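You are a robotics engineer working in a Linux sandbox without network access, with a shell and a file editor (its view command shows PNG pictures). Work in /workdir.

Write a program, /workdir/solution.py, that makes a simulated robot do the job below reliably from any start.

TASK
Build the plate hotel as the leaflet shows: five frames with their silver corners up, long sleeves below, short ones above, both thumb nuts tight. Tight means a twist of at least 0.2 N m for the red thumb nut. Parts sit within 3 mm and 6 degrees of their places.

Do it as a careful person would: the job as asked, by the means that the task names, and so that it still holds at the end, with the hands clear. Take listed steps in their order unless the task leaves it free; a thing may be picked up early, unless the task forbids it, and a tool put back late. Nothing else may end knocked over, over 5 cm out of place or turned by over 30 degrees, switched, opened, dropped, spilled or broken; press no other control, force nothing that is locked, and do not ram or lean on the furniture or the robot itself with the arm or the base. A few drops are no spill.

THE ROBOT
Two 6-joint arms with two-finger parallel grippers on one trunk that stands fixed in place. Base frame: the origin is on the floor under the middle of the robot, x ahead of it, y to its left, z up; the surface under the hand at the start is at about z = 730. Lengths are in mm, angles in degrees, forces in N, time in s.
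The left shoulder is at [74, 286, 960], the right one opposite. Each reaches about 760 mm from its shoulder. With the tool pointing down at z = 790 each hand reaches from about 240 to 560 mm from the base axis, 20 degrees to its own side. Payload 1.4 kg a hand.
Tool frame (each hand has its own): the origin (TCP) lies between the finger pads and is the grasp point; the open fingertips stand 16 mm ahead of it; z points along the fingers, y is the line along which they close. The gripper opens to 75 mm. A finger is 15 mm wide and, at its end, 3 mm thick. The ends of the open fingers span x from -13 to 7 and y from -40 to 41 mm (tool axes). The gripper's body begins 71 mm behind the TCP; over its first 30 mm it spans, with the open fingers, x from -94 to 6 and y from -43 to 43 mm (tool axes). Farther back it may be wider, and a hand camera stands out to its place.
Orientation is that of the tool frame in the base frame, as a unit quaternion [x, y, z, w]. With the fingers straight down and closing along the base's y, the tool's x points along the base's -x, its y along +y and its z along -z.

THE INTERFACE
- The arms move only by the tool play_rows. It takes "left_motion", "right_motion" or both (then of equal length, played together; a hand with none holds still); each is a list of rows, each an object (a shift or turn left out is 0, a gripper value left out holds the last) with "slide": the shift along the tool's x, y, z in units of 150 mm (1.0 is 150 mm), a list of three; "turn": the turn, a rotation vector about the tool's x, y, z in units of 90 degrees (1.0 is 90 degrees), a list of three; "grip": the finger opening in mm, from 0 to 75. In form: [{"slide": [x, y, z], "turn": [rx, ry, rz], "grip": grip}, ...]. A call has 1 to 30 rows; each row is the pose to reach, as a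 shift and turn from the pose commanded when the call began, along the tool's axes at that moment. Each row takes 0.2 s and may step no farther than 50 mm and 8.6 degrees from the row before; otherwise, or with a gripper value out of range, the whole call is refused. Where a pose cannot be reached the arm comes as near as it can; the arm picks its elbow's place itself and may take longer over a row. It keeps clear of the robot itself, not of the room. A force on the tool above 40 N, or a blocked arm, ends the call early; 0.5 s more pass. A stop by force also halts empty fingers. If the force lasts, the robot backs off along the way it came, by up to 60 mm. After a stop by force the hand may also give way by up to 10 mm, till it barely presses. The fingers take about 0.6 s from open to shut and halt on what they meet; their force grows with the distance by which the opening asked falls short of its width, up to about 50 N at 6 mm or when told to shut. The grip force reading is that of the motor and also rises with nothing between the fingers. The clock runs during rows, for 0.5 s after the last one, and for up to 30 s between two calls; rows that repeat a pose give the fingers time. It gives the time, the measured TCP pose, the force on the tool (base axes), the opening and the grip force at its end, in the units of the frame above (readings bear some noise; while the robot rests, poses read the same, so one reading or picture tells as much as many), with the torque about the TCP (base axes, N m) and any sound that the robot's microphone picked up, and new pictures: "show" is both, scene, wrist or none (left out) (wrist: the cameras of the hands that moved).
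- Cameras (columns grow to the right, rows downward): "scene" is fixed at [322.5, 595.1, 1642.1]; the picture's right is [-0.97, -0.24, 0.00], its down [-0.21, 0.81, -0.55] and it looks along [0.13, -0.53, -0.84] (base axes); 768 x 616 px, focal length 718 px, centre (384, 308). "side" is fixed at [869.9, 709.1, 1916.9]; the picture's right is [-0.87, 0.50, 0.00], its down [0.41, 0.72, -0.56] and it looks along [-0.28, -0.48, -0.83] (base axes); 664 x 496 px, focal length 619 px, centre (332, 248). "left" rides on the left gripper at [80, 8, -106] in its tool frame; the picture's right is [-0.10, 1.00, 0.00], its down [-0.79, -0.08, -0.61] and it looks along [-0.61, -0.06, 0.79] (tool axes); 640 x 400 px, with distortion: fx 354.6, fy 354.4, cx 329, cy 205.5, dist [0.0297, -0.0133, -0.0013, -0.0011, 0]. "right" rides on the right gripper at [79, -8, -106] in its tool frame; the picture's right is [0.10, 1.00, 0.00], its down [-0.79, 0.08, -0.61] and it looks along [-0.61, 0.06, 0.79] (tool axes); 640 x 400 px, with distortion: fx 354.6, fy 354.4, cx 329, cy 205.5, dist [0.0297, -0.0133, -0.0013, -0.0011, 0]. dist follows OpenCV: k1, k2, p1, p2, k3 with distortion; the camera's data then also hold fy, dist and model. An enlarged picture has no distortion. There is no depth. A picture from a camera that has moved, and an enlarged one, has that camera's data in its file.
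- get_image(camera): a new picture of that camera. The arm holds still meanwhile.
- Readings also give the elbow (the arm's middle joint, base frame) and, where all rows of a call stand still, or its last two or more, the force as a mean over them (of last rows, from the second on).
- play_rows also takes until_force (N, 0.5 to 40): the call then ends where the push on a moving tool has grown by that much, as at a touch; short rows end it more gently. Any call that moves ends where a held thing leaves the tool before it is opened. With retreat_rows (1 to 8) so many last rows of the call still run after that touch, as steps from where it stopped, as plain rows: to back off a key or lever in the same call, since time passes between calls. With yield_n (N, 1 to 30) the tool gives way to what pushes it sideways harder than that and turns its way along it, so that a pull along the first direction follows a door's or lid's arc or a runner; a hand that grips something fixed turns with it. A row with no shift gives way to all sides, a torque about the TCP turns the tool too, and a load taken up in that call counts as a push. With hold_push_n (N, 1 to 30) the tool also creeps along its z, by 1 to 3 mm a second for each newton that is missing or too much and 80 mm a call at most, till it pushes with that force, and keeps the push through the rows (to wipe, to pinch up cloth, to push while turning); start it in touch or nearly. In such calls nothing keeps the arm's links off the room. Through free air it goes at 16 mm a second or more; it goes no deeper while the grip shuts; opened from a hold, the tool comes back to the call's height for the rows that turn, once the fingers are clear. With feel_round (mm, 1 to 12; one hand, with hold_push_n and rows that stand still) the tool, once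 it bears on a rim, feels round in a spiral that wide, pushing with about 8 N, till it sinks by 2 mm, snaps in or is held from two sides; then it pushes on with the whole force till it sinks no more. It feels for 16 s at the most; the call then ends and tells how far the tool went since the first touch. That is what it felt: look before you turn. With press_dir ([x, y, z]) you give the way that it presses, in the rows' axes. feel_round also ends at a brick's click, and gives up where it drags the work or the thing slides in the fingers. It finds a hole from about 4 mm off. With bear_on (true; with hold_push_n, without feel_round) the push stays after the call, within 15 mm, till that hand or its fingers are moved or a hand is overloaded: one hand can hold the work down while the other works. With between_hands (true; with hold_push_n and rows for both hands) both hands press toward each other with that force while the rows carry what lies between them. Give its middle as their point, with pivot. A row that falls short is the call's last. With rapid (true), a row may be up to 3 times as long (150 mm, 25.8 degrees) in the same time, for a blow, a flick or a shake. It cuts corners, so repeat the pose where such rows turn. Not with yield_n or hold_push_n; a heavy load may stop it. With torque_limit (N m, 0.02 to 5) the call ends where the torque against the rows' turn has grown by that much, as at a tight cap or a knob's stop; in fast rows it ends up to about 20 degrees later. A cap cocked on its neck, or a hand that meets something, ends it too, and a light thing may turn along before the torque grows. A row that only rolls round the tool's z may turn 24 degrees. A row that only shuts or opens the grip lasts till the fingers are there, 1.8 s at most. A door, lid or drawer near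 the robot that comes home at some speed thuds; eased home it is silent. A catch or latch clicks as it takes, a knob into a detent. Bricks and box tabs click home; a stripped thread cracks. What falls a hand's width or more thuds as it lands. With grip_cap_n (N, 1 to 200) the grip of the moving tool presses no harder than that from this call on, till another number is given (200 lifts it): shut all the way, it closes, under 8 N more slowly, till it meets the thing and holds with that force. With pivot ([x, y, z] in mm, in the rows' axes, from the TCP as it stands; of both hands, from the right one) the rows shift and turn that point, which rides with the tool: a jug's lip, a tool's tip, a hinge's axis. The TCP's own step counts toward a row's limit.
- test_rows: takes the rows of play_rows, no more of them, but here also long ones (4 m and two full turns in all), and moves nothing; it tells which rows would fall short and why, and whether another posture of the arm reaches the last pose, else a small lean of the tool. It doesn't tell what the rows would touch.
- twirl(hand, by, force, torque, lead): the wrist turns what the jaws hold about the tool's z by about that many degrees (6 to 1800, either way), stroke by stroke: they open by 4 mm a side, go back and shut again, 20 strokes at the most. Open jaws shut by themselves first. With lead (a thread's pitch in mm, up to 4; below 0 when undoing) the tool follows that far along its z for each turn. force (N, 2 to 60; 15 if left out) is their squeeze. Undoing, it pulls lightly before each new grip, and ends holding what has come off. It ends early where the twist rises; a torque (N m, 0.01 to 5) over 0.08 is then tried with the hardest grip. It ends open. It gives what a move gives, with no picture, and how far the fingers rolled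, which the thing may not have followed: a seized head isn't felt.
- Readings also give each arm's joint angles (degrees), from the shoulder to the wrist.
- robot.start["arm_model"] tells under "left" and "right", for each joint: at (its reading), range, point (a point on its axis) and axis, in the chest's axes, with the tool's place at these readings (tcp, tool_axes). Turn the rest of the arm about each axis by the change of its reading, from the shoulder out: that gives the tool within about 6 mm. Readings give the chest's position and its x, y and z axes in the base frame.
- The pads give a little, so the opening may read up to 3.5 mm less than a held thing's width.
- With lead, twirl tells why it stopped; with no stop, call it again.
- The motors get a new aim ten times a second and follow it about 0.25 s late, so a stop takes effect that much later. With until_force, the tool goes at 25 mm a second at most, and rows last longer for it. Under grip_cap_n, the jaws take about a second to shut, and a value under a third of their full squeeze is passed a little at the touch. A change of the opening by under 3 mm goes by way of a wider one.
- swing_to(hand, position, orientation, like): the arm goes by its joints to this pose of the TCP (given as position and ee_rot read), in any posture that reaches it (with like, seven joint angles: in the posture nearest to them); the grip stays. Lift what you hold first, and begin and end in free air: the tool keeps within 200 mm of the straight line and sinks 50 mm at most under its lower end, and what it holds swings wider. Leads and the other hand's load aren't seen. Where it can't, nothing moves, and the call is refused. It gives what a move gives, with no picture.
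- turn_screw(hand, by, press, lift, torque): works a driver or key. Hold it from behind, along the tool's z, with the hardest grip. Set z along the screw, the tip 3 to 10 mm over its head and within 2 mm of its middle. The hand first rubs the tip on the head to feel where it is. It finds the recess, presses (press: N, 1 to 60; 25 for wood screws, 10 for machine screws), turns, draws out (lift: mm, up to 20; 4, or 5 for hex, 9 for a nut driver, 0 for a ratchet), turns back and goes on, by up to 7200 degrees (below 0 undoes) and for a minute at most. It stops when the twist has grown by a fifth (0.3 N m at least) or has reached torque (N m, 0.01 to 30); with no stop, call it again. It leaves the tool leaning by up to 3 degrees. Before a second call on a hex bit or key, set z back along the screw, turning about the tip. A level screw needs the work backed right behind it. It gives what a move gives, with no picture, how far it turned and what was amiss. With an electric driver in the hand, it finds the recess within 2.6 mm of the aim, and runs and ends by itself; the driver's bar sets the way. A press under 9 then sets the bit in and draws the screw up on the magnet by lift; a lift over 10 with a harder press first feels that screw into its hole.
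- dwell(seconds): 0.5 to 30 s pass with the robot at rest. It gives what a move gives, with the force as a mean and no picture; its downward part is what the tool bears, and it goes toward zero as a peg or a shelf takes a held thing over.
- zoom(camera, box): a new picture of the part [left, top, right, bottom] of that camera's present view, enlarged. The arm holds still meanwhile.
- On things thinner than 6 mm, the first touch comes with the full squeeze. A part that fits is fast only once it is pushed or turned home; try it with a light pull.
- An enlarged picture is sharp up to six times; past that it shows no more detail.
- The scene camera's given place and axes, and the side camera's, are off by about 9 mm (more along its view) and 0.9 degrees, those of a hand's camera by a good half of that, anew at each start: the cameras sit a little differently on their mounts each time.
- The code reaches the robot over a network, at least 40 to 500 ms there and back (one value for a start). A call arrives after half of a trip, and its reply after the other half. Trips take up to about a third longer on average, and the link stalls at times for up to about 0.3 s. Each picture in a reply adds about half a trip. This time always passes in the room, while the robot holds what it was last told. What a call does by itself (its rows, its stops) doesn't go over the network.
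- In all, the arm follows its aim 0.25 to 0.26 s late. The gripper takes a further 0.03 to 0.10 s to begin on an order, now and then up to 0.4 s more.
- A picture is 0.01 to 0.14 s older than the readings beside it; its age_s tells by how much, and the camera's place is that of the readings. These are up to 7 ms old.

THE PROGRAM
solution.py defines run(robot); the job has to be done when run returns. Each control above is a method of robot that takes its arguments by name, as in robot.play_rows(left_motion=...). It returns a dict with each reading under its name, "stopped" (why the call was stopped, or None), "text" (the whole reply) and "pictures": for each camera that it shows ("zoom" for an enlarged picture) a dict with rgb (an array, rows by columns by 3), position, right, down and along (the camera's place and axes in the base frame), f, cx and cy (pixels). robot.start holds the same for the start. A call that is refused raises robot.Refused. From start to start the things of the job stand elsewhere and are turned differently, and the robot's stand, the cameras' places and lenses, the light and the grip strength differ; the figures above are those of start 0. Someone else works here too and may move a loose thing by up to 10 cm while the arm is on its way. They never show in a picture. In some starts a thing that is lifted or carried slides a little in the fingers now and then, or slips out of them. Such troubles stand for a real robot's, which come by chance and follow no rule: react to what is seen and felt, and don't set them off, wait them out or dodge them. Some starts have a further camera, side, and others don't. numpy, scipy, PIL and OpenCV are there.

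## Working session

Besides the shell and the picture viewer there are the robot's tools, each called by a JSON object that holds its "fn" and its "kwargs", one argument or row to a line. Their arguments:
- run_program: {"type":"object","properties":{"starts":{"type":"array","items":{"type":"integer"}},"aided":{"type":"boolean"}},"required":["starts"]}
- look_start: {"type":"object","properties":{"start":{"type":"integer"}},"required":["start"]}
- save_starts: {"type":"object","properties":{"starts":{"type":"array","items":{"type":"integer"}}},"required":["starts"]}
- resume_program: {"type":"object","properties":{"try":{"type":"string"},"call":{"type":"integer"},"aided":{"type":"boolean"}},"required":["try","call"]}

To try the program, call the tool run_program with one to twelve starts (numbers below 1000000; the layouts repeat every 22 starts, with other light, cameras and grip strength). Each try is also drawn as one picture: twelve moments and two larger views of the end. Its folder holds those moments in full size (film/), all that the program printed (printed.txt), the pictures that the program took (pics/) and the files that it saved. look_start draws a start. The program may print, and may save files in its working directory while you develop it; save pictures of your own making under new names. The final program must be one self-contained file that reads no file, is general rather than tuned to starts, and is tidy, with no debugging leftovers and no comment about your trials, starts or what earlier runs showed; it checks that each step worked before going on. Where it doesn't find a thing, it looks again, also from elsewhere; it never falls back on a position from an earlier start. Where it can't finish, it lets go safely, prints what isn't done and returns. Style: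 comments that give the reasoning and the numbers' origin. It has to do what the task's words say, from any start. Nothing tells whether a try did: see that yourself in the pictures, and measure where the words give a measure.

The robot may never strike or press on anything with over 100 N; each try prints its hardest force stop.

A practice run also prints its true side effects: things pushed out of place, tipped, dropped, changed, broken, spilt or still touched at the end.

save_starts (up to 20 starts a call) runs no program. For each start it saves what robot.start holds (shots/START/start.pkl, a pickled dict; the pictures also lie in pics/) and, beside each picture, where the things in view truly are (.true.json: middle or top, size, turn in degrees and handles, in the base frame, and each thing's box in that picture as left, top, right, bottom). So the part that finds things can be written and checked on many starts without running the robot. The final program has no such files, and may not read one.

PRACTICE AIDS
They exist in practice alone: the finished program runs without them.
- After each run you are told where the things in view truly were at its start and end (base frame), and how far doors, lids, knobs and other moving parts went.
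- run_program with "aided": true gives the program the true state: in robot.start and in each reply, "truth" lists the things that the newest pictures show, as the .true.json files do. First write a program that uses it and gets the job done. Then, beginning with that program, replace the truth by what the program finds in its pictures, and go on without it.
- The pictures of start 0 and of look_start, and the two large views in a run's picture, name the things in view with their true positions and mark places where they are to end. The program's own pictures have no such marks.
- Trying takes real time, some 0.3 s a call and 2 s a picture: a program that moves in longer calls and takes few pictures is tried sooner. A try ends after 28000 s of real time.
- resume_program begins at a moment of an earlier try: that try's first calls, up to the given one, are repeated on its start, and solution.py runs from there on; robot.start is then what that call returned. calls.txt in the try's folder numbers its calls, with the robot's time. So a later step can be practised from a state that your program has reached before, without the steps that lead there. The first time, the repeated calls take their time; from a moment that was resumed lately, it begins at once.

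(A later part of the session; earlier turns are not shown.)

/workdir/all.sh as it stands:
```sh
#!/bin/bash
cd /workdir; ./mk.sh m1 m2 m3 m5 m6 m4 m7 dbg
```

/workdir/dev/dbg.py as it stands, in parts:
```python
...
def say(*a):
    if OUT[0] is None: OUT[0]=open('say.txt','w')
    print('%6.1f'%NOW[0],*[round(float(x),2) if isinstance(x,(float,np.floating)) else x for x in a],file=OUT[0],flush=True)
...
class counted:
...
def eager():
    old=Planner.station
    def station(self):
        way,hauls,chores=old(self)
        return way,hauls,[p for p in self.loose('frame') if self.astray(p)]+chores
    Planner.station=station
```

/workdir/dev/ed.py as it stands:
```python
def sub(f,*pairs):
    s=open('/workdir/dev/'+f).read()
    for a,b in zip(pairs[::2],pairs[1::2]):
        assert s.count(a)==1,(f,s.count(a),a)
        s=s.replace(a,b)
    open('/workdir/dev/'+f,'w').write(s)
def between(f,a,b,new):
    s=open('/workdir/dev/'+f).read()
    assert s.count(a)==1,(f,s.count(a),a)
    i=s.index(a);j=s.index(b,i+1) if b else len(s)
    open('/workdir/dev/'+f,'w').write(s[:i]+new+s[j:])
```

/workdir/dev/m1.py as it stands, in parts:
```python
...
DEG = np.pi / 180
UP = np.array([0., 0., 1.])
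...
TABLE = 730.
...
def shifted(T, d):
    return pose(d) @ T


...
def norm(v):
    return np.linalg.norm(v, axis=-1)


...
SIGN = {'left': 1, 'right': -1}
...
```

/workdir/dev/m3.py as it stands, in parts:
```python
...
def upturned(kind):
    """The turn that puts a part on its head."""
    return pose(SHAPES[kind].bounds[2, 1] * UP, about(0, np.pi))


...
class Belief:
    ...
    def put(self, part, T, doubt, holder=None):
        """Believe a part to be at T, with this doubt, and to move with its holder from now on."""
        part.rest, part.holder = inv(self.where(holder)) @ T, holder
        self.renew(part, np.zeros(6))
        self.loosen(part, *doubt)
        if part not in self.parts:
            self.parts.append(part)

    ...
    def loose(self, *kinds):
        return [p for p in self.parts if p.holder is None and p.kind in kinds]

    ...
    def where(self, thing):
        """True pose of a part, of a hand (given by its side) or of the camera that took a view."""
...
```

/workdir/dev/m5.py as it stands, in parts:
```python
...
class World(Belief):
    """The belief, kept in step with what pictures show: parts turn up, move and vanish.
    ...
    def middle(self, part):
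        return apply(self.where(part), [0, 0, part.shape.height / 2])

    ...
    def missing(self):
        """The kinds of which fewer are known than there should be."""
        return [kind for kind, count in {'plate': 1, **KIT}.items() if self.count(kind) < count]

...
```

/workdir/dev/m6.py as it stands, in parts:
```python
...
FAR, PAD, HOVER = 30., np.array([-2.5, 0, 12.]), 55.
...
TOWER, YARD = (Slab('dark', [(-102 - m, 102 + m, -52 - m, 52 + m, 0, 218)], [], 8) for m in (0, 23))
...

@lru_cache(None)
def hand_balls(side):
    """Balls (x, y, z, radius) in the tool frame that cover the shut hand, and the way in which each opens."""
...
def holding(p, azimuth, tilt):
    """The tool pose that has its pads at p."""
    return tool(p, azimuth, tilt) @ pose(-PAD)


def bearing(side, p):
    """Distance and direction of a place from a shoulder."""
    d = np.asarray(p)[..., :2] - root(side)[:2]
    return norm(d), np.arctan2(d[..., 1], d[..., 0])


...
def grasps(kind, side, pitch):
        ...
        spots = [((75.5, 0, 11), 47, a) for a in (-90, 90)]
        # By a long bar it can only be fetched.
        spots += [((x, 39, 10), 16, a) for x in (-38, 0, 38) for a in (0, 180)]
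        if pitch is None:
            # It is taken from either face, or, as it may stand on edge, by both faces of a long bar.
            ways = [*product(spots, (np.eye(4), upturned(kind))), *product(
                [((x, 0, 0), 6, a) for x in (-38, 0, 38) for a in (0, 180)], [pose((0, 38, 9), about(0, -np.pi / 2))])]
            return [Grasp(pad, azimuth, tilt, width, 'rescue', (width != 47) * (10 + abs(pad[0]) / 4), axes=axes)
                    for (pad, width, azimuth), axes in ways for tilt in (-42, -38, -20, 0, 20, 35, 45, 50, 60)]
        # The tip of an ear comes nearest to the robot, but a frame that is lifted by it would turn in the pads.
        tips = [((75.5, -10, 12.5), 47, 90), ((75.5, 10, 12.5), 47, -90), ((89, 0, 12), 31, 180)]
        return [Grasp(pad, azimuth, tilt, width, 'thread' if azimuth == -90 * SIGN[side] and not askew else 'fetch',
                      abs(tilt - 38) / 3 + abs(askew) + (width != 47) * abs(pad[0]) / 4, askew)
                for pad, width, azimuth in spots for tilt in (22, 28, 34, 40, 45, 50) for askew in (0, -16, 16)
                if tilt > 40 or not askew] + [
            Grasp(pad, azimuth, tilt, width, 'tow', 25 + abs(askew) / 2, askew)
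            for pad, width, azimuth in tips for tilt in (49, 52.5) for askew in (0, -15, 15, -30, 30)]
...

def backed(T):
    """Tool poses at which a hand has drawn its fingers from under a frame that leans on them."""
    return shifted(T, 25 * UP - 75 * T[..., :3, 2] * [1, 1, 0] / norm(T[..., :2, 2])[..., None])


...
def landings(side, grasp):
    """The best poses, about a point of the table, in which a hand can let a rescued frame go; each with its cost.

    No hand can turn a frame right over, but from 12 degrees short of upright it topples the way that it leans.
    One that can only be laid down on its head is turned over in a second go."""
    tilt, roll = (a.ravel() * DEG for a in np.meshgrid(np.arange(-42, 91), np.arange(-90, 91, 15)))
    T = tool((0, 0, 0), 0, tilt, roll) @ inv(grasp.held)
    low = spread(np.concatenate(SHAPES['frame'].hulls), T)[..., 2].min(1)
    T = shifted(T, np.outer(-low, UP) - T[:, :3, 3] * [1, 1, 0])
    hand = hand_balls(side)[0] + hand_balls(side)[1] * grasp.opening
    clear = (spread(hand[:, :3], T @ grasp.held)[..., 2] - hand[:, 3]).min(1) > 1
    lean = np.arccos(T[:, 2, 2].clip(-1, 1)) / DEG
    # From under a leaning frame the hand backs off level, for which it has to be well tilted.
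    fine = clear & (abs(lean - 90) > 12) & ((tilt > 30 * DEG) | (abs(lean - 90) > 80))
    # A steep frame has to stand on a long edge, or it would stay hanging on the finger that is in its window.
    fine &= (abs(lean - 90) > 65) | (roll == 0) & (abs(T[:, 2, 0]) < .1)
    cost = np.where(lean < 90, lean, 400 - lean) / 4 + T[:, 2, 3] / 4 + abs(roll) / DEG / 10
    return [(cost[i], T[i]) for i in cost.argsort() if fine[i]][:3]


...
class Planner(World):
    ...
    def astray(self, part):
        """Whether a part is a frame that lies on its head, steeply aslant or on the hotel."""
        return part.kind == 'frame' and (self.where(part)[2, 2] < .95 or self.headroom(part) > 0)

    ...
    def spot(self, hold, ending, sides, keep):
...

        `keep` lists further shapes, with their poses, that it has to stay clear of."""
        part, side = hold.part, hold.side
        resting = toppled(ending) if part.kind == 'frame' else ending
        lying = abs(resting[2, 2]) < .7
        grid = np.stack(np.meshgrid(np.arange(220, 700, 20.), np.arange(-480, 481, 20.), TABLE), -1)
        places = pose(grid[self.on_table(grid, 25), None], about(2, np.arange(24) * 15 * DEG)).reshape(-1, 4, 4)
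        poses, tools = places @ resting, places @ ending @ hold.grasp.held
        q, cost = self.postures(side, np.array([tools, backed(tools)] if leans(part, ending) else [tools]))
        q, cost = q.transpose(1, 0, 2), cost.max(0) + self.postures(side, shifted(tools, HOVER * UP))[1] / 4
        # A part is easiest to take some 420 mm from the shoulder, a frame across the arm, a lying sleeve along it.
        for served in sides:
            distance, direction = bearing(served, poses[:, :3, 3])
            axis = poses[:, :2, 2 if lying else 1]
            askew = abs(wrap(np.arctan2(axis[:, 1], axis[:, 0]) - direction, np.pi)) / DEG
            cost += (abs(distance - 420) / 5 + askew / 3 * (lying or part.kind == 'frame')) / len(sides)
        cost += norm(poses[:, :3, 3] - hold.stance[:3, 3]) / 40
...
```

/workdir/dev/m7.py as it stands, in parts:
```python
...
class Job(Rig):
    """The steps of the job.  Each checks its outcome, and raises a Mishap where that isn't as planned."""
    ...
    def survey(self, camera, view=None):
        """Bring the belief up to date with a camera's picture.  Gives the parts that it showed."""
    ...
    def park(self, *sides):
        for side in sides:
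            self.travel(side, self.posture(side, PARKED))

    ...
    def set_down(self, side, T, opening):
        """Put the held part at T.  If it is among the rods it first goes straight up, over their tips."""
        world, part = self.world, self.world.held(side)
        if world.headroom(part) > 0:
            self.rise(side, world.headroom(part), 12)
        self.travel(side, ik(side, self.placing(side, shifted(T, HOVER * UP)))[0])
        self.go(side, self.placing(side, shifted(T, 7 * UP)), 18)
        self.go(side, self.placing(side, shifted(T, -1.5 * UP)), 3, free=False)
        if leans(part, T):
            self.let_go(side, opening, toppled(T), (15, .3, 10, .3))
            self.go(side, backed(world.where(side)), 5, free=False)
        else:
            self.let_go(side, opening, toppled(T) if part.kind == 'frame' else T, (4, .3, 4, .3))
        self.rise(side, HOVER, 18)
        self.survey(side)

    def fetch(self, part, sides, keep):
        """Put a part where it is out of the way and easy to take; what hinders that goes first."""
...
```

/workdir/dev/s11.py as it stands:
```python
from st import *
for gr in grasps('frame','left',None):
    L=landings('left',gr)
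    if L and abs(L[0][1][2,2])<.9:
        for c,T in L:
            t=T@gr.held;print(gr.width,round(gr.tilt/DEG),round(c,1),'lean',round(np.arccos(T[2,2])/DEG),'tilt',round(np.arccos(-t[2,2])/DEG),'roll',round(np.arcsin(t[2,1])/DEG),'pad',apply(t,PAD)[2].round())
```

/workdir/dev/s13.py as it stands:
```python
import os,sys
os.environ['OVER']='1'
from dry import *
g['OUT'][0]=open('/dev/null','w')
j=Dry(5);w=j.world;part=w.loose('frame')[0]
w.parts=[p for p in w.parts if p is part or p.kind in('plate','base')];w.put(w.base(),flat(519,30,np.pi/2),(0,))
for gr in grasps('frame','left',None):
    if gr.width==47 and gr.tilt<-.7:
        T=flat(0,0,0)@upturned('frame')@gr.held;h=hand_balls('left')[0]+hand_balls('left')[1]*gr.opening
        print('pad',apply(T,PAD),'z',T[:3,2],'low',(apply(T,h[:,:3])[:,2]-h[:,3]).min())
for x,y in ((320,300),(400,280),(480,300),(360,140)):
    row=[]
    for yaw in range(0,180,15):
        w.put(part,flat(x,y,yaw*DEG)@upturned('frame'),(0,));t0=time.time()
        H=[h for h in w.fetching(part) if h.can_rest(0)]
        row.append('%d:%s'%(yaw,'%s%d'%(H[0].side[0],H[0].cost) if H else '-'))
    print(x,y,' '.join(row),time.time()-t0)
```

```bash
cd /workdir/dev; export OMP_NUM_THREADS=1; cat > /tmp/e.py <<'E'
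from ed import *
sub('m6.py',"for tilt in (-42, -38, -20, 0, 20, 35, 45, 50, 60)]","for tilt in (-28, -20, 0, 20, 35, 45, 50, 60)]")
sub('m6.py',"np.meshgrid(np.arange(-42, 91), np.arange(-90, 91, 15)))","np.meshgrid(np.arange(-35, 91, 5), np.arange(-90, 91, 7.5)))")
sub('m6.py',"""    # A steep frame has to stand on a long edge, or it would stay hanging on the finger that is in its window.
    fine &= (abs(lean - 90) > 65) | (roll == 0) & (abs(T[:, 2, 0]) < .1)
""","""    # Stood on its end, a frame would fall too far.
    fine &= abs(T[:, 2, 0]) < .55
""")
between('m6.py','def backed(T):','@lru_cache(None)\ndef landings','''def backed(T, lean):
    """Tool poses at which a hand has drawn its fingers from under a frame that it let go at the pose `lean`.

    A steep frame topples onto the finger that is in its window, so the hand lets it down and points downward."""
    back = -75 * T[..., :3, 2] * [1, 1, 0] / norm(T[..., :2, 2])[..., None]
    if abs(lean[2, 2]) > .9:
        return shifted(T, back + 25 * UP)
    pad = (T @ np.r_[PAD, 1])[..., :3] * [1, 1, 0] + back + (TABLE + 35) * UP
    return holding(pad, np.arctan2(T[..., 1, 2], T[..., 0, 2]), 35 * DEG)


''')
sub('m6.py',"[tools, backed(tools)]","[tools, backed(tools, ending)]")
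sub('m7.py',"backed(world.where(side)), 5","backed(world.where(side), T), 5")
E
PYTHONPATH=. python3 /tmp/e.py; grep -n -A14 "^def backed" m6.py; sed -i 's/gr.tilt<-.7/gr.tilt<-.3/' s13.py;  python3 s11.py | sort | uniq -c; timeout 200 python3 s13.py; grep -n -A22 "def go(" m4.py
```

```text
196:def backed(T, lean):
197-    """Tool poses at which a hand has drawn its fingers from under a frame that it let go at the pose `lean`.
198-
199-    A steep frame topples onto the finger that is in its window, so the hand lets it down and points downward."""
200-    back = -75 * T[..., :3, 2] * [1, 1, 0] / norm(T[..., :2, 2])[..., None]
201-    if abs(lean[2, 2]) > .9:
202-        return shifted(T, back + 25 * UP)
203-    pad = (T @ np.r_[PAD, 1])[..., :3] * [1, 1, 0] + back + (TABLE + 35) * UP
204-    return holding(pad, np.arctan2(T[..., 1, 2], T[..., 0, 2]), 35 * DEG)
205-
206-
207-@lru_cache(None)
208-def landings(side, grasp):
209-    """The best poses, about a point of the table, in which a hand can let a rescued frame go; each with its cost.
210-
      1 16 -28 41.6 lean 73 tilt 90 roll -52 pad 105.0
      1 16 -28 41.6 lean 73 tilt 90 roll -52 pad 126.0
      1 16 -28 41.6 lean 73 tilt 90 roll -52 pad 85.0
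      1 16 -28 41.6 lean 73 tilt 90 roll 52 pad 105.0
      1 16 -28 41.6 lean 73 tilt 90 roll 52 pad 126.0
      1 16 -28 41.6 lean 73 tilt 90 roll 52 pad 85.0
      1 16 -28 42.4 lean 76 tilt 90 roll -60 pad 105.0
      1 16 -28 42.4 lean 76 tilt 90 roll -60 pad 122.0
      1 16 -28 42.4 lean 76 tilt 90 roll -60 pad 88.0
      1 16 -28 42.4 lean 76 tilt 90 roll 60 pad 105.0
      1 16 -28 42.4 lean 76 tilt 90 roll 60 pad 122.0
      1 16 -28 42.4 lean 76 tilt 90 roll 60 pad 88.0
      2 16 -28 60.6 lean 178 tilt 30 roll 0 pad 11.0
      2 16 -28 60.6 lean 178 tilt 30 roll 0 pad 12.0
      2 16 -28 60.6 lean 178 tilt 30 roll 0 pad 14.0
      1 47 -20 38.0 lean 77 tilt 85 roll 22 pad 97.0
      1 47 -20 38.8 lean 73 tilt 90 roll -30 pad 110.0
      1 47 -20 38.8 lean 73 tilt 90 roll 30 pad 110.0
      1 47 -20 40.4 lean 78 tilt 85 roll -30 pad 111.0
      1 47 -20 40.4 lean 78 tilt 85 roll 30 pad 111.0
      1 47 -20 59.5 lean 180 tilt 20 roll 0 pad 11.0
      1 47 -28 35.5 lean 69 tilt 85 roll 22 pad 95.0
      1 47 -28 36.0 lean 78 tilt 75 roll -14 pad 81.0
      1 47 -28 36.0 lean 78 tilt 75 roll 14 pad 81.0
      1 47 -28 36.4 lean 66 tilt 90 roll -30 pad 108.0
      1 47 -28 36.4 lean 66 tilt 90 roll 30 pad 108.0
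      1 47 -28 37.2 lean 74 tilt 80 roll -22 pad 96.0
pad [ 75.5  -0.  737. ] z [-0.   -0.47  0.88] low 554.3718699909952
pad [ 75.5  -0.  737. ] z [-0.   -0.34  0.94] low 538.4713158610504
pad [ 75.5   0.  741. ] z [-0.    0.47 -0.88] low 733.9452732039232
pad [ 75.5   0.  741. ] z [-0.    0.34 -0.94] low 734.4406677314068
pad [ 75.5  -0.  737. ] z [-0.    0.47  0.88] low 554.3718699909952
pad [ 75.5  -0.  737. ] z [-0.    0.34  0.94] low 538.4713158610504
pad [ 75.5  -0.  741. ] z [-0.   -0.47 -0.88] low 733.9452732039232
pad [ 75.5   0.  741. ] z [-0.   -0.34 -0.94] low 734.4406677314068
320 300 0:l3 15:l3 30:l3 45:l3 60:l3 75:l3 90:l3 105:l3 120:l3 135:l3 150:l3 165:l3 0.06939411163330078
400 280 0:l3 15:l3 30:l3 45:l10 60:l11 75:l10 90:l8 105:l6 120:l4 135:l4 150:l3 165:l3 0.06989455223083496
480 300 0:l3 15:l4 30:l6 45:l13 60:l20 75:l18 90:l18 105:l18 120:l19 135:l9 150:l5 165:l4 0.07944822311401367
360 140 0:l3 15:l4 30:l4 45:r5 60:r7 75:l6 90:l5 105:l4 120:l3 135:l3 150:l3 165:l3 0.08546757698059082
87:    def go(self, side, T, stride=30., **options):
88-        """Move a hand along the straight line to a pose."""
89-        q, room = ik(side, blend(self.world.where(side), T, 6))
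90-        if room[-1] < 3:
91-            raise Mishap('the %s hand cannot reach so far' % side)
92-        self.follow({side: paced(side, np.r_[[self.world.joints(side)], q], stride)}, **options)
93-
94-    def rise(self, side, height, stride):
95-        """Lift a hand straight up, by as much of this height as its reach allows."""
96-        poses = shifted(self.world.where(side), np.outer(np.linspace(0, height, 12), UP))
97-        self.go(side, poses[np.argmax(np.r_[ik(side, poses[1:])[1] < 6, True])], stride, free=False)
98-
99-    def together(self, poses, stride, **options):
100-        """Move both hands in step through equally many poses."""
101-        paths = {side: np.r_[[self.world.joints(side)], ik(side, T)[0]] for side, T in poses.items()}
102-        rows = max(len(paced(side, path, stride)) for side, path in paths.items())
103-        t = np.interp(np.arange(1, rows + 1), [0, rows - 1, rows], [0, 1 - .3 / rows, 1])
104-        self.follow({side: np.stack([np.interp(t, np.linspace(0, 1, len(q)), q) for q in path.T], -1)
105-                     for side, path in paths.items()}, **options)
106-
107-    def travel(self, side, q, **options):
108-        """Move an arm to a posture, round all that is in the way."""
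109-        if abs(q - self.world.joints(side)).max() > 2 * DEG or options:
```

```bash
cd /workdir/dev; export OMP_NUM_THREADS=1; cat >> dbg.py <<'E'
def flip_test():
    old=Job.step;n=[0];eager();STOP[0]=1
    def step(self):
        w=self.world
        if n[0]==0 and not w.missing():
            n[0]=1
            part=min(w.loose('frame'),key=lambda p:min(bearing(s,w.middle(p))[0] for s in SIGN))
            w.put(part,w.where(part)@upturned('frame'),(2,3,1,1))
            t=World.turned_over;World.turned_over=lambda *a:False
            try:
                for _ in range(2):
                    if part in w.parts and w.astray(part): way=w.station()[0];self.fetch(part,SIGN,[(YARD,way[0])])
            finally: World.turned_over=t
            say('FLIPPED',part in w.parts,w.middle(part) if part in w.parts else '')
            self.park(*SIGN);self.survey('scene')
            if part in w.parts: w.put(part,w.where(part)@upturned('frame'),(5,3,3,1))
            return
        return old(self)
    Job.step=step
E
for n in 3200 3201 3203 3206; do echo 'def hook(job): flip_test()' > hook_$n.py; done
(OVER=1 timeout 200 python3 dry.py 14 > /tmp/o14.txt 2>&1 &); OVER=1 timeout 200 python3 dry.py 5; sleep 3; cat /tmp/o14.txt; grep -a "fetch to\|rescue" /tmp/dry_5.txt /tmp/dry_14.txt -h| head -30; cd ..; ./all.sh
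```

```text
5 OK  1367s cpu45 BASE519,30,-89@90,90 Lf40 Rl38 Ll38 Lf40 Rl38 Ll38 Rf40 Rs38 Ls38 (Lf35) (Lf28) Lf40 Rs38 Ls38 (Rf45) (Rf28) Rf40 Rn38 Ln38
14 OK  1394s cpu46 BASE554,0,-89@90,90 Lf40 Rl38 Ll38 Lf40 Rl38 Ll38 Rf40 Rs38 Ls38 (Lf45) (Lf28) Lf40 Rs38 Ls38 (Rf50) (Rf28) Rf40 Rn38 Ln38
 361.8 fetch to [480. 300. 748.] -90.0 180.0
 361.8 take frame left [634. 279. 748.] cost 6.71 tilt 35.0 width 47 pitch 180 rescue 65.0
 383.8 fetch to [580.   320.   802.12] -78.83 73.39
 383.8 take frame left [480. 300. 748.] cost 18.23 tilt 28.0 width 16 pitch 180 rescue 34.0
 509.4 fetch to [ 460. -240.  748.] -90.0 180.0
 509.4 take frame right [ 682. -233.  748.] cost 7.89 tilt 45.0 width 47 pitch 180 rescue 65.0
 532.0 fetch to [ 600.   -240.    802.12] -86.17 73.39
 532.0 take frame right [ 460. -240.  748.] cost 17.93 tilt 28.0 width 16 pitch 180 rescue 34.0
 361.4 fetch to [480. 300. 748.] 90.0 180.0
 361.4 take frame left [653. 270. 748.] cost 7.24 tilt 45.0 width 47 pitch 180 rescue 65.0
 383.8 fetch to [560.   300.   802.12] -78.83 73.39
 383.8 take frame left [480. 300. 748.] cost 18.23 tilt 28.0 width 16 pitch 180 rescue 34.0
 511.4 fetch to [ 480. -280.  748.] 90.0 180.0
 511.4 take frame right [ 748. -245.  748.] cost 15.36 tilt 50.0 width 47 pitch 180 rescue 65.0
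 537.4 fetch to [ 620.   -260.    802.12] -86.17 73.39
 537.4 take frame right [ 480. -280.  748.] cost 27.57 tilt 28.0 width 16 pitch 180 rescue 34.0
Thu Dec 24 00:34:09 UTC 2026
```

{"fn": "run_program", "kwargs": {
  "starts": [3200,3201,3203,3206,32,54,52,3110,3149],
  "aided": true
}}

```text
start 3200: the program ran to its end; ended at 132 s after 67 calls; force stops 0; side effects: none; picture: runs/038_start3200/film.png
truly, at the start (base frame, mm): hotel base middle [568.0, -3.0, 837.0], turned -91.0 degrees; plate frame middle [644.0, 218.0, 739.0], turned -92.0 degrees; long sleeve middle [329.0, -56.0, 750.0], turned -50.0 degrees; long sleeve middle [429.0, -58.0, 756.0], turned 143.0 degrees; plate frame middle [663.0, -245.0, 739.0], turned 110.0 degrees; long sleeve middle [458.0, 124.0, 750.0], turned 139.0 degrees; long sleeve middle [433.0, -177.0, 750.0], turned 117.0 degrees; plate frame middle [517.0, 269.0, 739.0], turned -86.0 degrees; short sleeve middle [420.0, 30.0, 748.0], turned 98.0 degrees; short sleeve middle [484.0, 74.0, 742.0], turned -111.0 degrees; plate frame middle [494.0, -355.0, 739.0], turned -90.0 degrees; short sleeve middle [552.0, -191.0, 742.0], turned -93.0 degrees; short sleeve middle [325.0, -130.0, 742.0], turned -33.0 degrees; plate frame middle [383.0, 230.0, 739.0], turned -90.0 degrees; red thumb nut middle [378.0, -293.0, 738.0], turned -19.0 degrees; red thumb nut middle [373.0, -345.0, 738.0], turned 13.0 degrees
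truly, at the end (base frame, mm): hotel base middle [568.0, -3.0, 837.0], turned -91.0 degrees; plate frame middle [644.0, 218.0, 739.0], turned -92.0 degrees; long sleeve middle [329.0, -56.0, 750.0], turned -50.0 degrees; long sleeve middle [429.0, -58.0, 756.0], turned 143.0 degrees; plate frame middle [663.0, -245.0, 739.0], turned 110.0 degrees; long sleeve middle [458.0, 124.0, 750.0], turned 139.0 degrees; long sleeve middle [433.0, -177.0, 750.0], turned 117.0 degrees; plate frame middle [517.0, 269.0, 739.0], turned -86.0 degrees; short sleeve middle [420.0, 30.0, 748.0], turned 98.0 degrees; short sleeve middle [484.0, 74.0, 742.0], turned -111.0 degrees; plate frame middle [494.0, -355.0, 739.0], turned -90.0 degrees; short sleeve middle [552.0, -191.0, 742.0], turned -93.0 degrees; short sleeve middle [325.0, -130.0, 742.0], turned -33.0 degrees; plate frame middle [568.0, -3.0, 753.0], turned -91.0 degrees; red thumb nut middle [378.0, -293.0, 738.0], turned -19.0 degrees; red thumb nut middle [373.0, -345.0, 738.0], turned 13.0 degrees
At 63 s: the frame is not where it was.
stack 1 tight set() t 131.6

start 3201: the program ran to its end; ended at 160 s after 76 calls; force stops 0; side effects: none; picture: runs/038_start3201/film.png
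truly, at the start (base frame, mm): hotel base middle [480.0, -31.0, 837.0], turned -90.0 degrees; plate frame middle [573.0, 227.0, 739.0], turned -87.0 degrees; long sleeve middle [385.0, -146.0, 750.0], turned -86.0 degrees; long sleeve middle [625.0, 1.0, 750.0], turned -38.0 degrees; plate frame middle [708.0, -283.0, 739.0], turned 12.0 degrees; long sleeve middle [275.0, -153.0, 750.0], turned -122.0 degrees; long sleeve middle [434.0, 104.0, 750.0], turned 152.0 degrees; plate frame middle [457.0, 232.0, 739.0], turned -91.0 degrees; short sleeve middle [486.0, 101.0, 742.0], turned 138.0 degrees; short sleeve middle [290.0, 102.0, 742.0], turned -95.0 degrees; plate frame middle [473.0, -266.0, 739.0], turned -89.0 degrees; short sleeve middle [569.0, 42.0, 742.0], turned -68.0 degrees; short sleeve middle [350.0, -197.0, 742.0], turned 43.0 degrees; plate frame middle [335.0, 230.0, 739.0], turned -86.0 degrees; red thumb nut middle [408.0, -431.0, 738.0], turned 26.0 degrees; red thumb nut middle [325.0, -265.0, 738.0], turned 61.0 degrees
truly, at the end (base frame, mm): hotel base middle [480.0, -31.0, 837.0], turned -90.0 degrees; plate frame middle [573.0, 227.0, 739.0], turned -87.0 degrees; long sleeve middle [385.0, -146.0, 750.0], turned -86.0 degrees; long sleeve middle [625.0, 1.0, 750.0], turned -38.0 degrees; plate frame middle [708.0, -283.0, 739.0], turned 12.0 degrees; long sleeve middle [275.0, -153.0, 750.0], turned -122.0 degrees; long sleeve middle [434.0, 104.0, 750.0], turned 152.0 degrees; plate frame middle [457.0, 232.0, 739.0], turned -91.0 degrees; short sleeve middle [486.0, 101.0, 742.0], turned 138.0 degrees; short sleeve middle [290.0, 102.0, 742.0], turned -95.0 degrees; plate frame middle [481.0, -30.0, 753.0], turned -90.0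 degrees; short sleeve middle [282.0, -43.0, 742.0], turned -71.0 degrees; short sleeve middle [350.0, -197.0, 742.0], turned 43.0 degrees; plate frame middle [335.0, 230.0, 739.0], turned -86.0 degrees; red thumb nut middle [408.0, -431.0, 738.0], turned 26.0 degrees; red thumb nut middle [325.0, -265.0, 738.0], turned 61.0 degrees
At 62 s: the frame is not where it was.
stack 1 tight set() t 159.7

start 3203: the program ran to its end; ended at 227 s after 109 calls; force stops 0; side effects: none; picture: runs/038_start3203/film.png
truly, at the start (base frame, mm): hotel base middle [595.0, -96.0, 837.0], turned 89.0 degrees; plate frame middle [629.0, 158.0, 739.0], turned -95.0 degrees; long sleeve middle [722.0, -197.0, 750.0], turned -78.0 degrees; long sleeve middle [327.0, -176.0, 750.0], turned 12.0 degrees; plate frame middle [713.0, -353.0, 739.0], turned -153.0 degrees; long sleeve middle [326.0, 6.0, 750.0], turned -82.0 degrees; long sleeve middle [403.0, -232.0, 750.0], turned -59.0 degrees; plate frame middle [498.0, 159.0, 739.0], turned -94.0 degrees; short sleeve middle [490.0, 11.0, 742.0], turned 44.0 degrees; short sleeve middle [344.0, -399.0, 742.0], turned -114.0 degrees; plate frame middle [485.0, -343.0, 739.0], turned 88.0 degrees; short sleeve middle [376.0, -351.0, 742.0], turned 156.0 degrees; short sleeve middle [379.0, 75.0, 742.0], turned -67.0 degrees; plate frame middle [365.0, 212.0, 739.0], turned -91.0 degrees; red thumb nut middle [338.0, -42.0, 738.0], turned 23.0 degrees; red thumb nut middle [402.0, -292.0, 738.0], turned -168.0 degrees
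truly, at the end (base frame, mm): hotel base middle [522.0, -67.0, 837.0], turned 90.0 degrees; plate frame middle [629.0, 158.0, 739.0], turned -95.0 degrees; long sleeve middle [722.0, -197.0, 750.0], turned -78.0 degrees; long sleeve middle [327.0, -176.0, 750.0], turned 12.0 degrees; plate frame middle [713.0, -353.0, 739.0], turned -153.0 degrees; long sleeve middle [326.0, 6.0, 750.0], turned -82.0 degrees; long sleeve middle [403.0, -232.0, 750.0], turned -59.0 degrees; plate frame middle [498.0, 159.0, 739.0], turned -94.0 degrees; short sleeve middle [319.0, 58.0, 742.0], turned 33.0 degrees; short sleeve middle [344.0, -399.0, 742.0], turned -114.0 degrees; plate frame middle [522.0, -67.0, 753.0], turned 90.0 degrees; short sleeve middle [376.0, -351.0, 742.0], turned 156.0 degrees; short sleeve middle [379.0, 75.0, 742.0], turned -67.0 degrees; plate frame middle [468.0, 243.0, 744.0], turned -71.0 degrees; red thumb nut middle [338.0, -42.0, 738.0], turned 23.0 degrees; red thumb nut middle [402.0, -292.0, 738.0], turned -168.0 degrees
stack 1 tight set() t 226.2

start 3206: the program ran to its end; ended at 191 s after 99 calls; force stops 0; side effects: none; picture: runs/038_start3206/film.png
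truly, at the start (base frame, mm): hotel base middle [582.0, -12.0, 837.0], turned 26.0 degrees; plate frame middle [658.0, 277.0, 739.0], turned -89.0 degrees; long sleeve middle [419.0, -101.0, 750.0], turned 40.0 degrees; long sleeve middle [683.0, 119.0, 750.0], turned 85.0 degrees; plate frame middle [683.0, -233.0, 739.0], turned -44.0 degrees; long sleeve middle [357.0, -163.0, 750.0], turned -83.0 degrees; long sleeve middle [335.0, 167.0, 750.0], turned 109.0 degrees; plate frame middle [501.0, 210.0, 739.0], turned -90.0 degrees; short sleeve middle [600.0, 128.0, 742.0], turned 8.0 degrees; short sleeve middle [370.0, -236.0, 742.0], turned -65.0 degrees; plate frame middle [507.0, -259.0, 739.0], turned -84.0 degrees; short sleeve middle [331.0, -322.0, 742.0], turned 24.0 degrees; short sleeve middle [389.0, 35.0, 748.0], turned -123.0 degrees; plate frame middle [381.0, 313.0, 739.0], turned -90.0 degrees; red thumb nut middle [379.0, -298.0, 738.0], turned 124.0 degrees; red thumb nut middle [364.0, -372.0, 738.0], turned 139.0 degrees
truly, at the end (base frame, mm): hotel base middle [552.0, -2.0, 837.0], turned 83.0 degrees; plate frame middle [658.0, 277.0, 739.0], turned -89.0 degrees; long sleeve middle [419.0, -101.0, 750.0], turned 40.0 degrees; long sleeve middle [683.0, 119.0, 750.0], turned 85.0 degrees; plate frame middle [683.0, -233.0, 739.0], turned -44.0 degrees; long sleeve middle [357.0, -163.0, 750.0], turned -83.0 degrees; long sleeve middle [335.0, 167.0, 750.0], turned 109.0 degrees; plate frame middle [501.0, 210.0, 739.0], turned -90.0 degrees; short sleeve middle [600.0, 128.0, 742.0], turned 8.0 degrees; short sleeve middle [370.0, -236.0, 742.0], turned -65.0 degrees; plate frame middle [507.0, -259.0, 739.0], turned -84.0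 degrees; short sleeve middle [331.0, -322.0, 742.0], turned 24.0 degrees; short sleeve middle [389.0, 35.0, 748.0], turned -123.0 degrees; plate frame middle [552.0, -2.0, 753.0], turned -97.0 degrees; red thumb nut middle [379.0, -298.0, 738.0], turned 124.0 degrees; red thumb nut middle [364.0, -372.0, 738.0], turned 139.0 degrees
At 71 s: stopped in row 6 (left hand): the held thing left the tool; the commanded pose is now the measured one.
stack 1 tight set() t 190.8

start 32: the program ran to its end; ended at 266 s after 138 calls; force stops 0; side effects: none; picture: runs/038_start32/film.png
truly, at the start (base frame, mm): hotel base middle [568.0, -3.0, 837.0], turned -91.0 degrees; plate frame middle [644.0, 218.0, 739.0], turned -92.0 degrees; long sleeve middle [329.0, -56.0, 750.0], turned -50.0 degrees; long sleeve middle [429.0, -58.0, 756.0], turned 143.0 degrees; plate frame middle [663.0, -245.0, 739.0], turned 110.0 degrees; long sleeve middle [458.0, 124.0, 750.0], turned 139.0 degrees; long sleeve middle [433.0, -177.0, 750.0], turned 117.0 degrees; plate frame middle [517.0, 269.0, 739.0], turned -86.0 degrees; short sleeve middle [420.0, 30.0, 748.0], turned 98.0 degrees; short sleeve middle [484.0, 74.0, 742.0], turned -111.0 degrees; plate frame middle [494.0, -355.0, 739.0], turned -90.0 degrees; short sleeve middle [552.0, -191.0, 742.0], turned -93.0 degrees; short sleeve middle [325.0, -130.0, 742.0], turned -33.0 degrees; plate frame middle [383.0, 230.0, 739.0], turned -90.0 degrees; red thumb nut middle [378.0, -293.0, 738.0], turned -19.0 degrees; red thumb nut middle [373.0, -345.0, 738.0], turned 13.0 degrees
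truly, at the end (base frame, mm): hotel base middle [568.0, -3.0, 837.0], turned -91.0 degrees; plate frame middle [644.0, 218.0, 739.0], turned -91.0 degrees; long sleeve middle [329.0, -56.0, 750.0], turned -50.0 degrees; long sleeve middle [429.0, -58.0, 756.0], turned 143.0 degrees; plate frame middle [663.0, -245.0, 739.0], turned 110.0 degrees; long sleeve middle [458.0, 124.0, 750.0], turned 139.0 degrees; long sleeve middle [433.0, -177.0, 750.0], turned 117.0 degrees; plate frame middle [517.0, 269.0, 739.0], turned -86.0 degrees; short sleeve middle [420.0, 30.0, 748.0], turned 98.0 degrees; short sleeve middle [484.0, 74.0, 742.0], turned -111.0 degrees; plate frame middle [494.0, -355.0, 739.0], turned -90.0 degrees; short sleeve middle [552.0, -191.0, 742.0], turned -93.0 degrees; short sleeve middle [325.0, -130.0, 742.0], turned -33.0 degrees; plate frame middle [627.0, 168.0, 749.0], turned -95.0 degrees; red thumb nut middle [378.0, -293.0, 738.0], turned -19.0 degrees; red thumb nut middle [373.0, -345.0, 738.0], turned 13.0 degrees
At 95 s: injected drop.
At 148 s: a frame cannot be fetched.
At 206 s: a frame cannot be fetched.
stack 1 tight set() t 265.3

start 54: the program ran to its end; ended at 287 s after 162 calls; force stops 0; side effects: none; picture: runs/038_start54/film.png
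truly, at the start (base frame, mm): hotel base middle [568.0, -3.0, 837.0], turned -91.0 degrees; plate frame middle [644.0, 218.0, 739.0], turned -92.0 degrees; long sleeve middle [329.0, -56.0, 750.0], turned -50.0 degrees; long sleeve middle [429.0, -58.0, 756.0], turned 143.0 degrees; plate frame middle [663.0, -245.0, 739.0], turned 110.0 degrees; long sleeve middle [458.0, 124.0, 750.0], turned 139.0 degrees; long sleeve middle [433.0, -177.0, 750.0], turned 117.0 degrees; plate frame middle [517.0, 269.0, 739.0], turned -86.0 degrees; short sleeve middle [420.0, 30.0, 748.0], turned 98.0 degrees; short sleeve middle [484.0, 74.0, 742.0], turned -111.0 degrees; plate frame middle [494.0, -355.0, 739.0], turned -90.0 degrees; short sleeve middle [552.0, -191.0, 742.0], turned -93.0 degrees; short sleeve middle [325.0, -130.0, 742.0], turned -33.0 degrees; plate frame middle [383.0, 230.0, 739.0], turned -90.0 degrees; red thumb nut middle [378.0, -293.0, 738.0], turned -19.0 degrees; red thumb nut middle [373.0, -345.0, 738.0], turned 13.0 degrees
truly, at the end (base frame, mm): hotel base middle [568.0, -3.0, 837.0], turned -91.0 degrees; plate frame middle [644.0, 218.0, 739.0], turned -92.0 degrees; long sleeve middle [329.0, -56.0, 750.0], turned -50.0 degrees; long sleeve middle [429.0, -58.0, 756.0], turned 143.0 degrees; plate frame middle [663.0, -245.0, 739.0], turned 110.0 degrees; long sleeve middle [458.0, 124.0, 750.0], turned 139.0 degrees; long sleeve middle [433.0, -177.0, 750.0], turned 117.0 degrees; plate frame middle [517.0, 269.0, 739.0], turned -86.0 degrees; short sleeve middle [420.0, 30.0, 748.0], turned 98.0 degrees; short sleeve middle [484.0, 74.0, 742.0], turned -111.0 degrees; plate frame middle [494.0, -355.0, 739.0], turned -90.0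 degrees; short sleeve middle [552.0, -191.0, 742.0], turned -93.0 degrees; short sleeve middle [325.0, -130.0, 742.0], turned -33.0 degrees; plate frame middle [568.0, -3.0, 753.0], turned -91.0 degrees; red thumb nut middle [378.0, -293.0, 738.0], turned -19.0 degrees; red thumb nut middle [373.0, -345.0, 738.0], turned 13.0 degrees
At 117 s: injected drop.
stack 1 tight set() t 286.8

start 52: the program ran to its end; ended at 763 s after 447 calls; force stops 0; side effects: none; picture: runs/038_start52/film.png
truly, at the start (base frame, mm): hotel base middle [590.0, 7.0, 837.0], turned 94.0 degrees; plate frame middle [651.0, 323.0, 739.0], turned -95.0 degrees; long sleeve middle [668.0, 141.0, 750.0], turned 139.0 degrees; long sleeve middle [454.0, -171.0, 750.0], turned -14.0 degrees; plate frame middle [768.0, -211.0, 739.0], turned 69.0 degrees; long sleeve middle [491.0, 25.0, 750.0], turned -36.0 degrees; long sleeve middle [386.0, 160.0, 750.0], turned -164.0 degrees; plate frame middle [511.0, 299.0, 739.0], turned -94.0 degrees; short sleeve middle [325.0, 162.0, 742.0], turned -60.0 degrees; short sleeve middle [354.0, -249.0, 742.0], turned 14.0 degrees; plate frame middle [553.0, -316.0, 739.0], turned 105.0 degrees; short sleeve middle [398.0, -101.0, 742.0], turned 106.0 degrees; short sleeve middle [450.0, -123.0, 742.0], turned -36.0 degrees; plate frame middle [381.0, 300.0, 739.0], turned -85.0 degrees; red thumb nut middle [523.0, 147.0, 738.0], turned -63.0 degrees; red thumb nut middle [405.0, -161.0, 738.0], turned -110.0 degrees
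truly, at the end (base frame, mm): hotel base middle [518.0, 125.0, 837.0], turned 93.0 degrees; plate frame middle [665.0, 237.0, 739.0], turned -88.0 degrees; long sleeve middle [330.0, -53.0, 750.0], turned 113.0 degrees; long sleeve middle [352.0, -114.0, 750.0], turned -2.0 degrees; plate frame middle [768.0, -211.0, 739.0], turned 69.0 degrees; long sleeve middle [329.0, 7.0, 750.0], turned -48.0 degrees; long sleeve middle [386.0, 160.0, 750.0], turned -164.0 degrees; plate frame middle [503.0, 431.0, 739.0], turned -28.0 degrees; short sleeve middle [325.0, 162.0, 742.0], turned -60.0 degrees; short sleeve middle [354.0, -249.0, 742.0], turned 14.0 degrees; plate frame middle [553.0, -316.0, 739.0], turned 105.0 degrees; short sleeve middle [398.0, -101.0, 742.0], turned 106.0 degrees; short sleeve middle [450.0, -123.0, 742.0], turned -36.0 degrees; plate frame middle [381.0, 300.0, 739.0], turned -85.0 degrees; red thumb nut middle [330.0, 67.0, 738.0], turned -88.0 degrees; red thumb nut middle [536.0, 56.0, 757.0], turned 151.0 degrees
At 86 s: injected drop.
At 139 s: the fingers missed the thumb nut.
At 270 s: a frame cannot be fetched.
At 335 s: stopped in row 1 (left hand): the held thing left the tool; the commanded pose is now the measured one.
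At 445 s: the thumb nut is not where it was.
Not done: thumb nut (part 1 of 15) not fitted; long sleeve (part 2 of 15) not fitted; long sleeve (part 3 of 15) not fitted; frame (part 4 of 15) not fitted; long sleeve (part 5 of 15) not fitted; long sleeve (part 6 of 15) not fitted; frame (part 7 of 15) not fitted; short sleeve (part 8 of 15) not fitted; short sleeve (part 9 of 15) not fitted; frame (part 10 of 15) not fitted; short sleeve (part 11 of 15) not fitted; short sleeve (part 12 of 15) not fitted; frame (part 13 of 15) not fitted; thumb nut (part 14 of 15) not fitted; thumb nut (part 15 of 15) not fitted; left thumb nut not tight; right thumb nut not tight.
stack 0 tight set() t 763.4

start 3110: the program ran to its end; ended at 224 s after 135 calls; force stops 0; side effects: none; picture: runs/038_start3110/film.png
truly, at the start (base frame, mm): hotel base middle [590.0, 7.0, 837.0], turned 94.0 degrees; plate frame middle [651.0, 323.0, 739.0], turned -95.0 degrees; long sleeve middle [668.0, 141.0, 750.0], turned 139.0 degrees; long sleeve middle [454.0, -171.0, 750.0], turned -14.0 degrees; plate frame middle [768.0, -211.0, 739.0], turned 69.0 degrees; long sleeve middle [491.0, 25.0, 750.0], turned -36.0 degrees; long sleeve middle [386.0, 160.0, 750.0], turned -164.0 degrees; plate frame middle [511.0, 299.0, 739.0], turned -94.0 degrees; short sleeve middle [325.0, 162.0, 742.0], turned -60.0 degrees; short sleeve middle [354.0, -249.0, 742.0], turned 14.0 degrees; plate frame middle [553.0, -316.0, 739.0], turned 105.0 degrees; short sleeve middle [398.0, -101.0, 742.0], turned 106.0 degrees; short sleeve middle [450.0, -123.0, 742.0], turned -36.0 degrees; plate frame middle [381.0, 300.0, 739.0], turned -85.0 degrees; red thumb nut middle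 [523.0, 147.0, 738.0], turned -63.0 degrees; red thumb nut middle [405.0, -161.0, 738.0], turned -110.0 degrees
truly, at the end (base frame, mm): hotel base middle [590.0, 7.0, 837.0], turned 94.0 degrees; plate frame middle [651.0, 323.0, 739.0], turned -95.0 degrees; long sleeve middle [668.0, 141.0, 750.0], turned 139.0 degrees; long sleeve middle [454.0, -171.0, 750.0], turned -14.0 degrees; plate frame middle [768.0, -211.0, 739.0], turned 69.0 degrees; long sleeve middle [491.0, 25.0, 750.0], turned -36.0 degrees; long sleeve middle [386.0, 160.0, 750.0], turned -164.0 degrees; plate frame middle [511.0, 299.0, 739.0], turned -94.0 degrees; short sleeve middle [325.0, 162.0, 742.0], turned -60.0 degrees; short sleeve middle [354.0, -249.0, 742.0], turned 14.0 degrees; plate frame middle [553.0, -316.0, 739.0], turned 105.0 degrees; short sleeve middle [398.0, -101.0, 742.0], turned 106.0 degrees; short sleeve middle [450.0, -123.0, 742.0], turned -36.0 degrees; plate frame middle [590.0, 7.0, 753.0], turned -86.0 degrees; red thumb nut middle [523.0, 147.0, 738.0], turned -63.0 degrees; red thumb nut middle [405.0, -161.0, 738.0], turned -110.0 degrees
At 77 s: injected drop.
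stack 1 tight set() t 223.3

start 3149: the program ran to its end; ended at 525 s after 297 calls; force stops 0; side effects: none; picture: runs/038_start3149/film.png
truly, at the start (base frame, mm): hotel base middle [496.0, -67.0, 837.0], turned -87.0 degrees; plate frame middle [593.0, 267.0, 739.0], turned 77.0 degrees; long sleeve middle [371.0, -167.0, 756.0], turned 71.0 degrees; long sleeve middle [647.0, -97.0, 750.0], turned -158.0 degrees; plate frame middle [747.0, -194.0, 739.0], turned -1.0 degrees; long sleeve middle [417.0, 70.0, 750.0], turned 19.0 degrees; long sleeve middle [358.0, -22.0, 756.0], turned -100.0 degrees; plate frame middle [456.0, 199.0, 739.0], turned -89.0 degrees; short sleeve middle [341.0, -302.0, 742.0], turned 128.0 degrees; short sleeve middle [537.0, 103.0, 742.0], turned -43.0 degrees; plate frame middle [481.0, -382.0, 739.0], turned 174.0 degrees; short sleeve middle [281.0, -184.0, 742.0], turned -60.0 degrees; short sleeve middle [287.0, -286.0, 742.0], turned 108.0 degrees; plate frame middle [320.0, 197.0, 739.0], turned -104.0 degrees; red thumb nut middle [472.0, -225.0, 738.0], turned 82.0 degrees; red thumb nut middle [488.0, -274.0, 738.0], turned -92.0 degrees
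truly, at the end (base frame, mm): hotel base middle [496.0, -67.0, 837.0], turned -88.0 degrees; plate frame middle [593.0, 267.0, 739.0], turned 77.0 degrees; long sleeve middle [371.0, -167.0, 756.0], turned 71.0 degrees; long sleeve middle [499.0, -151.0, 776.0], turned -173.0 degrees; plate frame middle [747.0, -194.0, 739.0], turned -1.0 degrees; long sleeve middle [493.0, 17.0, 776.0], turned 17.0 degrees; long sleeve middle [358.0, -22.0, 756.0], turned -100.0 degrees; plate frame middle [497.0, -67.0, 753.0], turned -88.0 degrees; short sleeve middle [341.0, -302.0, 742.0], turned 128.0 degrees; short sleeve middle [537.0, 103.0, 742.0], turned -43.0 degrees; plate frame middle [496.0, -67.0, 805.0], turned -88.0 degrees; short sleeve middle [281.0, -184.0, 742.0], turned -60.0 degrees; short sleeve middle [287.0, -286.0, 742.0], turned 108.0 degrees; plate frame middle [320.0, 197.0, 739.0], turned -104.0 degrees; red thumb nut middle [472.0, -225.0, 738.0], turned 82.0 degrees; red thumb nut middle [488.0, -274.0, 738.0], turned -92.0 degrees
At 227 s: injected drop.
At 299 s: the fingers do not get round the frame.
At 327 s: the fingers missed the frame.
At 376 s: a frame cannot be fetched.
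stack 4 tight set() t 525.2
```

```bash
cd /workdir/runs; for s in 32 3203 3206 3149 ; do echo "== $s"; grep -a "swarm\|settled\|fetch\|take\|MISHAP\|way up\|TEXT\|shut\|INJ\|found at\|FLIP\|perched\|station" 038_start$s/say.txt | sed 's/\[\[1.0.*heard/heard/' | cut -c1-220 | tail -22; done
```

```text
== 32
  47.0 station 0 [568.85   3.13] 89.76 54.18 best 54.18 stay 54.18 []
  47.0 take frame left [381.27 234.81 730.02] cost 7.64 tilt 39.99 width 47 pitch 0 thread 65.0
  60.6   way up frame 0.89 0.69
  68.6   shut 46.0 60.0
  95.2 INJECTED
  95.2 MISHAP injected drop
 148.5   swarm 0.12 [588.01  85.27 757.42] [ 0.4  -0.27  0.88]
 148.5   settled [(array([591.59,  82.83, 765.3 ]), 55.71244353975403, 28.802408060891846, 0.15809502881952067), (array([591.59,  82.83, 765.3 ]), 55.71244353975403, 151.19759193910815, 0.12203263536813366)]
 148.5 station 0 [569.31   2.73] 89.76 135.2 best 135.2 stay 135.2 [('frame', array([588.,  85.]), 22.0)]
 148.5 MISHAP a frame cannot be fetched
 206.3   swarm 0.12 [624.94 166.72 739.92] [0.1  0.02 0.99]
 206.3   settled [(array([627.36, 174.54, 749.5 ]), 85.21685630480843, 3.4584912311536335, 0.6253322996675862), (array([626.78, 174.44, 748.41]), 84.7856982214616, 177.29343727827413, 0.5070683847158125)]
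 206.3 station 14 [520.72 -30.  ] 90.0 157.63 best 157.63 stay 1181.43 [('short', array([485.,  78.]), 3.0)]
 206.3 MISHAP a frame cannot be fetched
 260.0   swarm 0.08 [606.27  92.47 769.26] [-0.51  0.11 -0.85]
 265.3   found at 12.23 14 True
== 3203
  43.1 station 11 [541.69 -60.  ] 90.0 191.75 best 191.75 stay 467.28 [('short', array([512.,  15.]), 2.0)]
  43.1 fetch to [440.  240.  802.1] -57.12 77.69
  43.1 take frame left [385.12 215.94 747.99] cost 13.12 tilt 20.0 width 47 pitch 180 rescue 65.0
  63.8   shut 46.2 51.6
 102.5 FLIPPED True [399.27 205.73 736.  ]
 106.9 station 11 [541.66 -60.  ] 90.0 191.72 best 191.72 stay 467.09 [('short', array([512.,  15.]), 2.0)]
 106.9 fetch to [340.  60. 730.] -45.0 0.0
 106.9 take short left [511.58  14.93 729.41] cost 2.3 tilt 37.58 width 18.0 pitch 0 thread 36.0
 124.6   shut 16.7 52.5
 138.9 station 11 [541.17 -60.  ] 90.0 170.05 best 170.05 stay 465.36 []
 172.6 station 0 [543.55 -62.78] 91.0 58.89 best 58.89 stay 58.89 []
 172.6 take frame right [ 508.65 -339.51  730.  ] cost 6.9 tilt 40.02 width 47 pitch 0 thread 65.0
 187.1   way up frame 0.83 0.64
 194.7   shut 46.2 52.0
 226.2   found at 13.38 14 True
== 3206
  49.3 station 66 [563.74   0.  ] 90.0 160.04 best 160.04 stay 593.45 []
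  49.3 fetch to [520.   440.   796.58] 147.93 76.53
  49.3 take frame left [389.64 314.83 748.  ] cost 8.51 tilt 20.0 width 47 pitch 180 rescue 65.0
  67.9   shut 46.5 55.1
  70.7 MISHAP stopped in row 6 (left hand): the held thing left the tool; the commanded pose is now the measured one
  77.0 station 66 [563.63   0.  ] 90.0 159.91 best 159.91 stay 593.08 []
 115.3 station 0 [561.36   0.13] 83.37 68.27 best 68.27 stay 68.27 []
 115.3 take frame left [384.74 311.61 731.05] cost 5.42 tilt 39.53 width 47 pitch 0 thread 65.0
 130.6   way up frame 0.91 0.71
 137.6   shut 46.2 54.7
 181.0   TEXT  heard: thud
 186.3   found at 13.99 14 False
 190.8   found at 12.62 14 True
== 3149
 273.3 take frame right [ 495.92 -123.1   760.53] cost 20.03 tilt 50.36 width 47 pitch 0 rescue 65.0
 299.4 MISHAP the fingers do not get round the frame
 305.5 station 0 [491.32 -72.77] 92.34 108.44 best 108.44 stay 108.44 [('frame', array([ 497., -124.]), 35.0)]
 305.5 fetch to [460. 180. 730.] 105.0 0.0
 305.5 take frame left [ 496.5 -124.   756.4] cost 35.01 tilt 49.61 width 16 pitch 0 rescue 34.0
 326.8   shut 18.2
 326.8 MISHAP the fingers missed the frame
 375.6   swarm 0.2 [ 496.46 -126.68  757.14] [-0.    0.06  1.  ]
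 375.6   settled [(array([ 495.17, -124.28,  768.31]), 97.14171448110149, 4.0734681380582, 0.492472637303801), (array([ 494.99, -126.48,  768.32]), 97.8084202743576, 176.92022390683013, 0.45759067789055624)]
 375.6 station 26 [463.39  90.  ] 90.0 266.96 best 266.96 stay 920.27 [('short', array([533.,  98.]), 2.0)]
 375.6 MISHAP a frame cannot be fetched
 424.2   swarm 0.18 [ 495.41 -126.54  756.72] [-0.01  0.06  1.  ]
 424.2   settled [(array([ 494.85, -125.7 ,  769.39]), 97.991018441954, 2.370950859465585, 0.4425948094965648), (array([ 495.37, -123.28,  767.24]), 96.36375432404927, 172.51009203981886, 0.41548893263918435)]
 424.2 station 0 [491.43 -71.17] 92.29 97.05 best 97.05 stay 97.05 [('frame', array([ 495., -127.]), 14.0)]
 424.2 fetch to [440. 180. 730.] 75.0 0.0
 424.2 take frame left [ 494.55 -126.69  760.48] cost 13.94 tilt 48.21 width 47 pitch 0 rescue 65.0
 453.7   shut 46.0 59.3
 476.0 station 0 [491.52 -71.34] 92.24 20.22 best 20.22 stay 20.22 []
 476.0 take frame left [456.53 175.21 730.27] cost 6.59 tilt 39.96 width 47 pitch 0 thread 65.0
 482.2   way up frame 0.87 0.69
 487.9   shut 46.2 59.1
 525.2   found at 67.33 66.0 True
```

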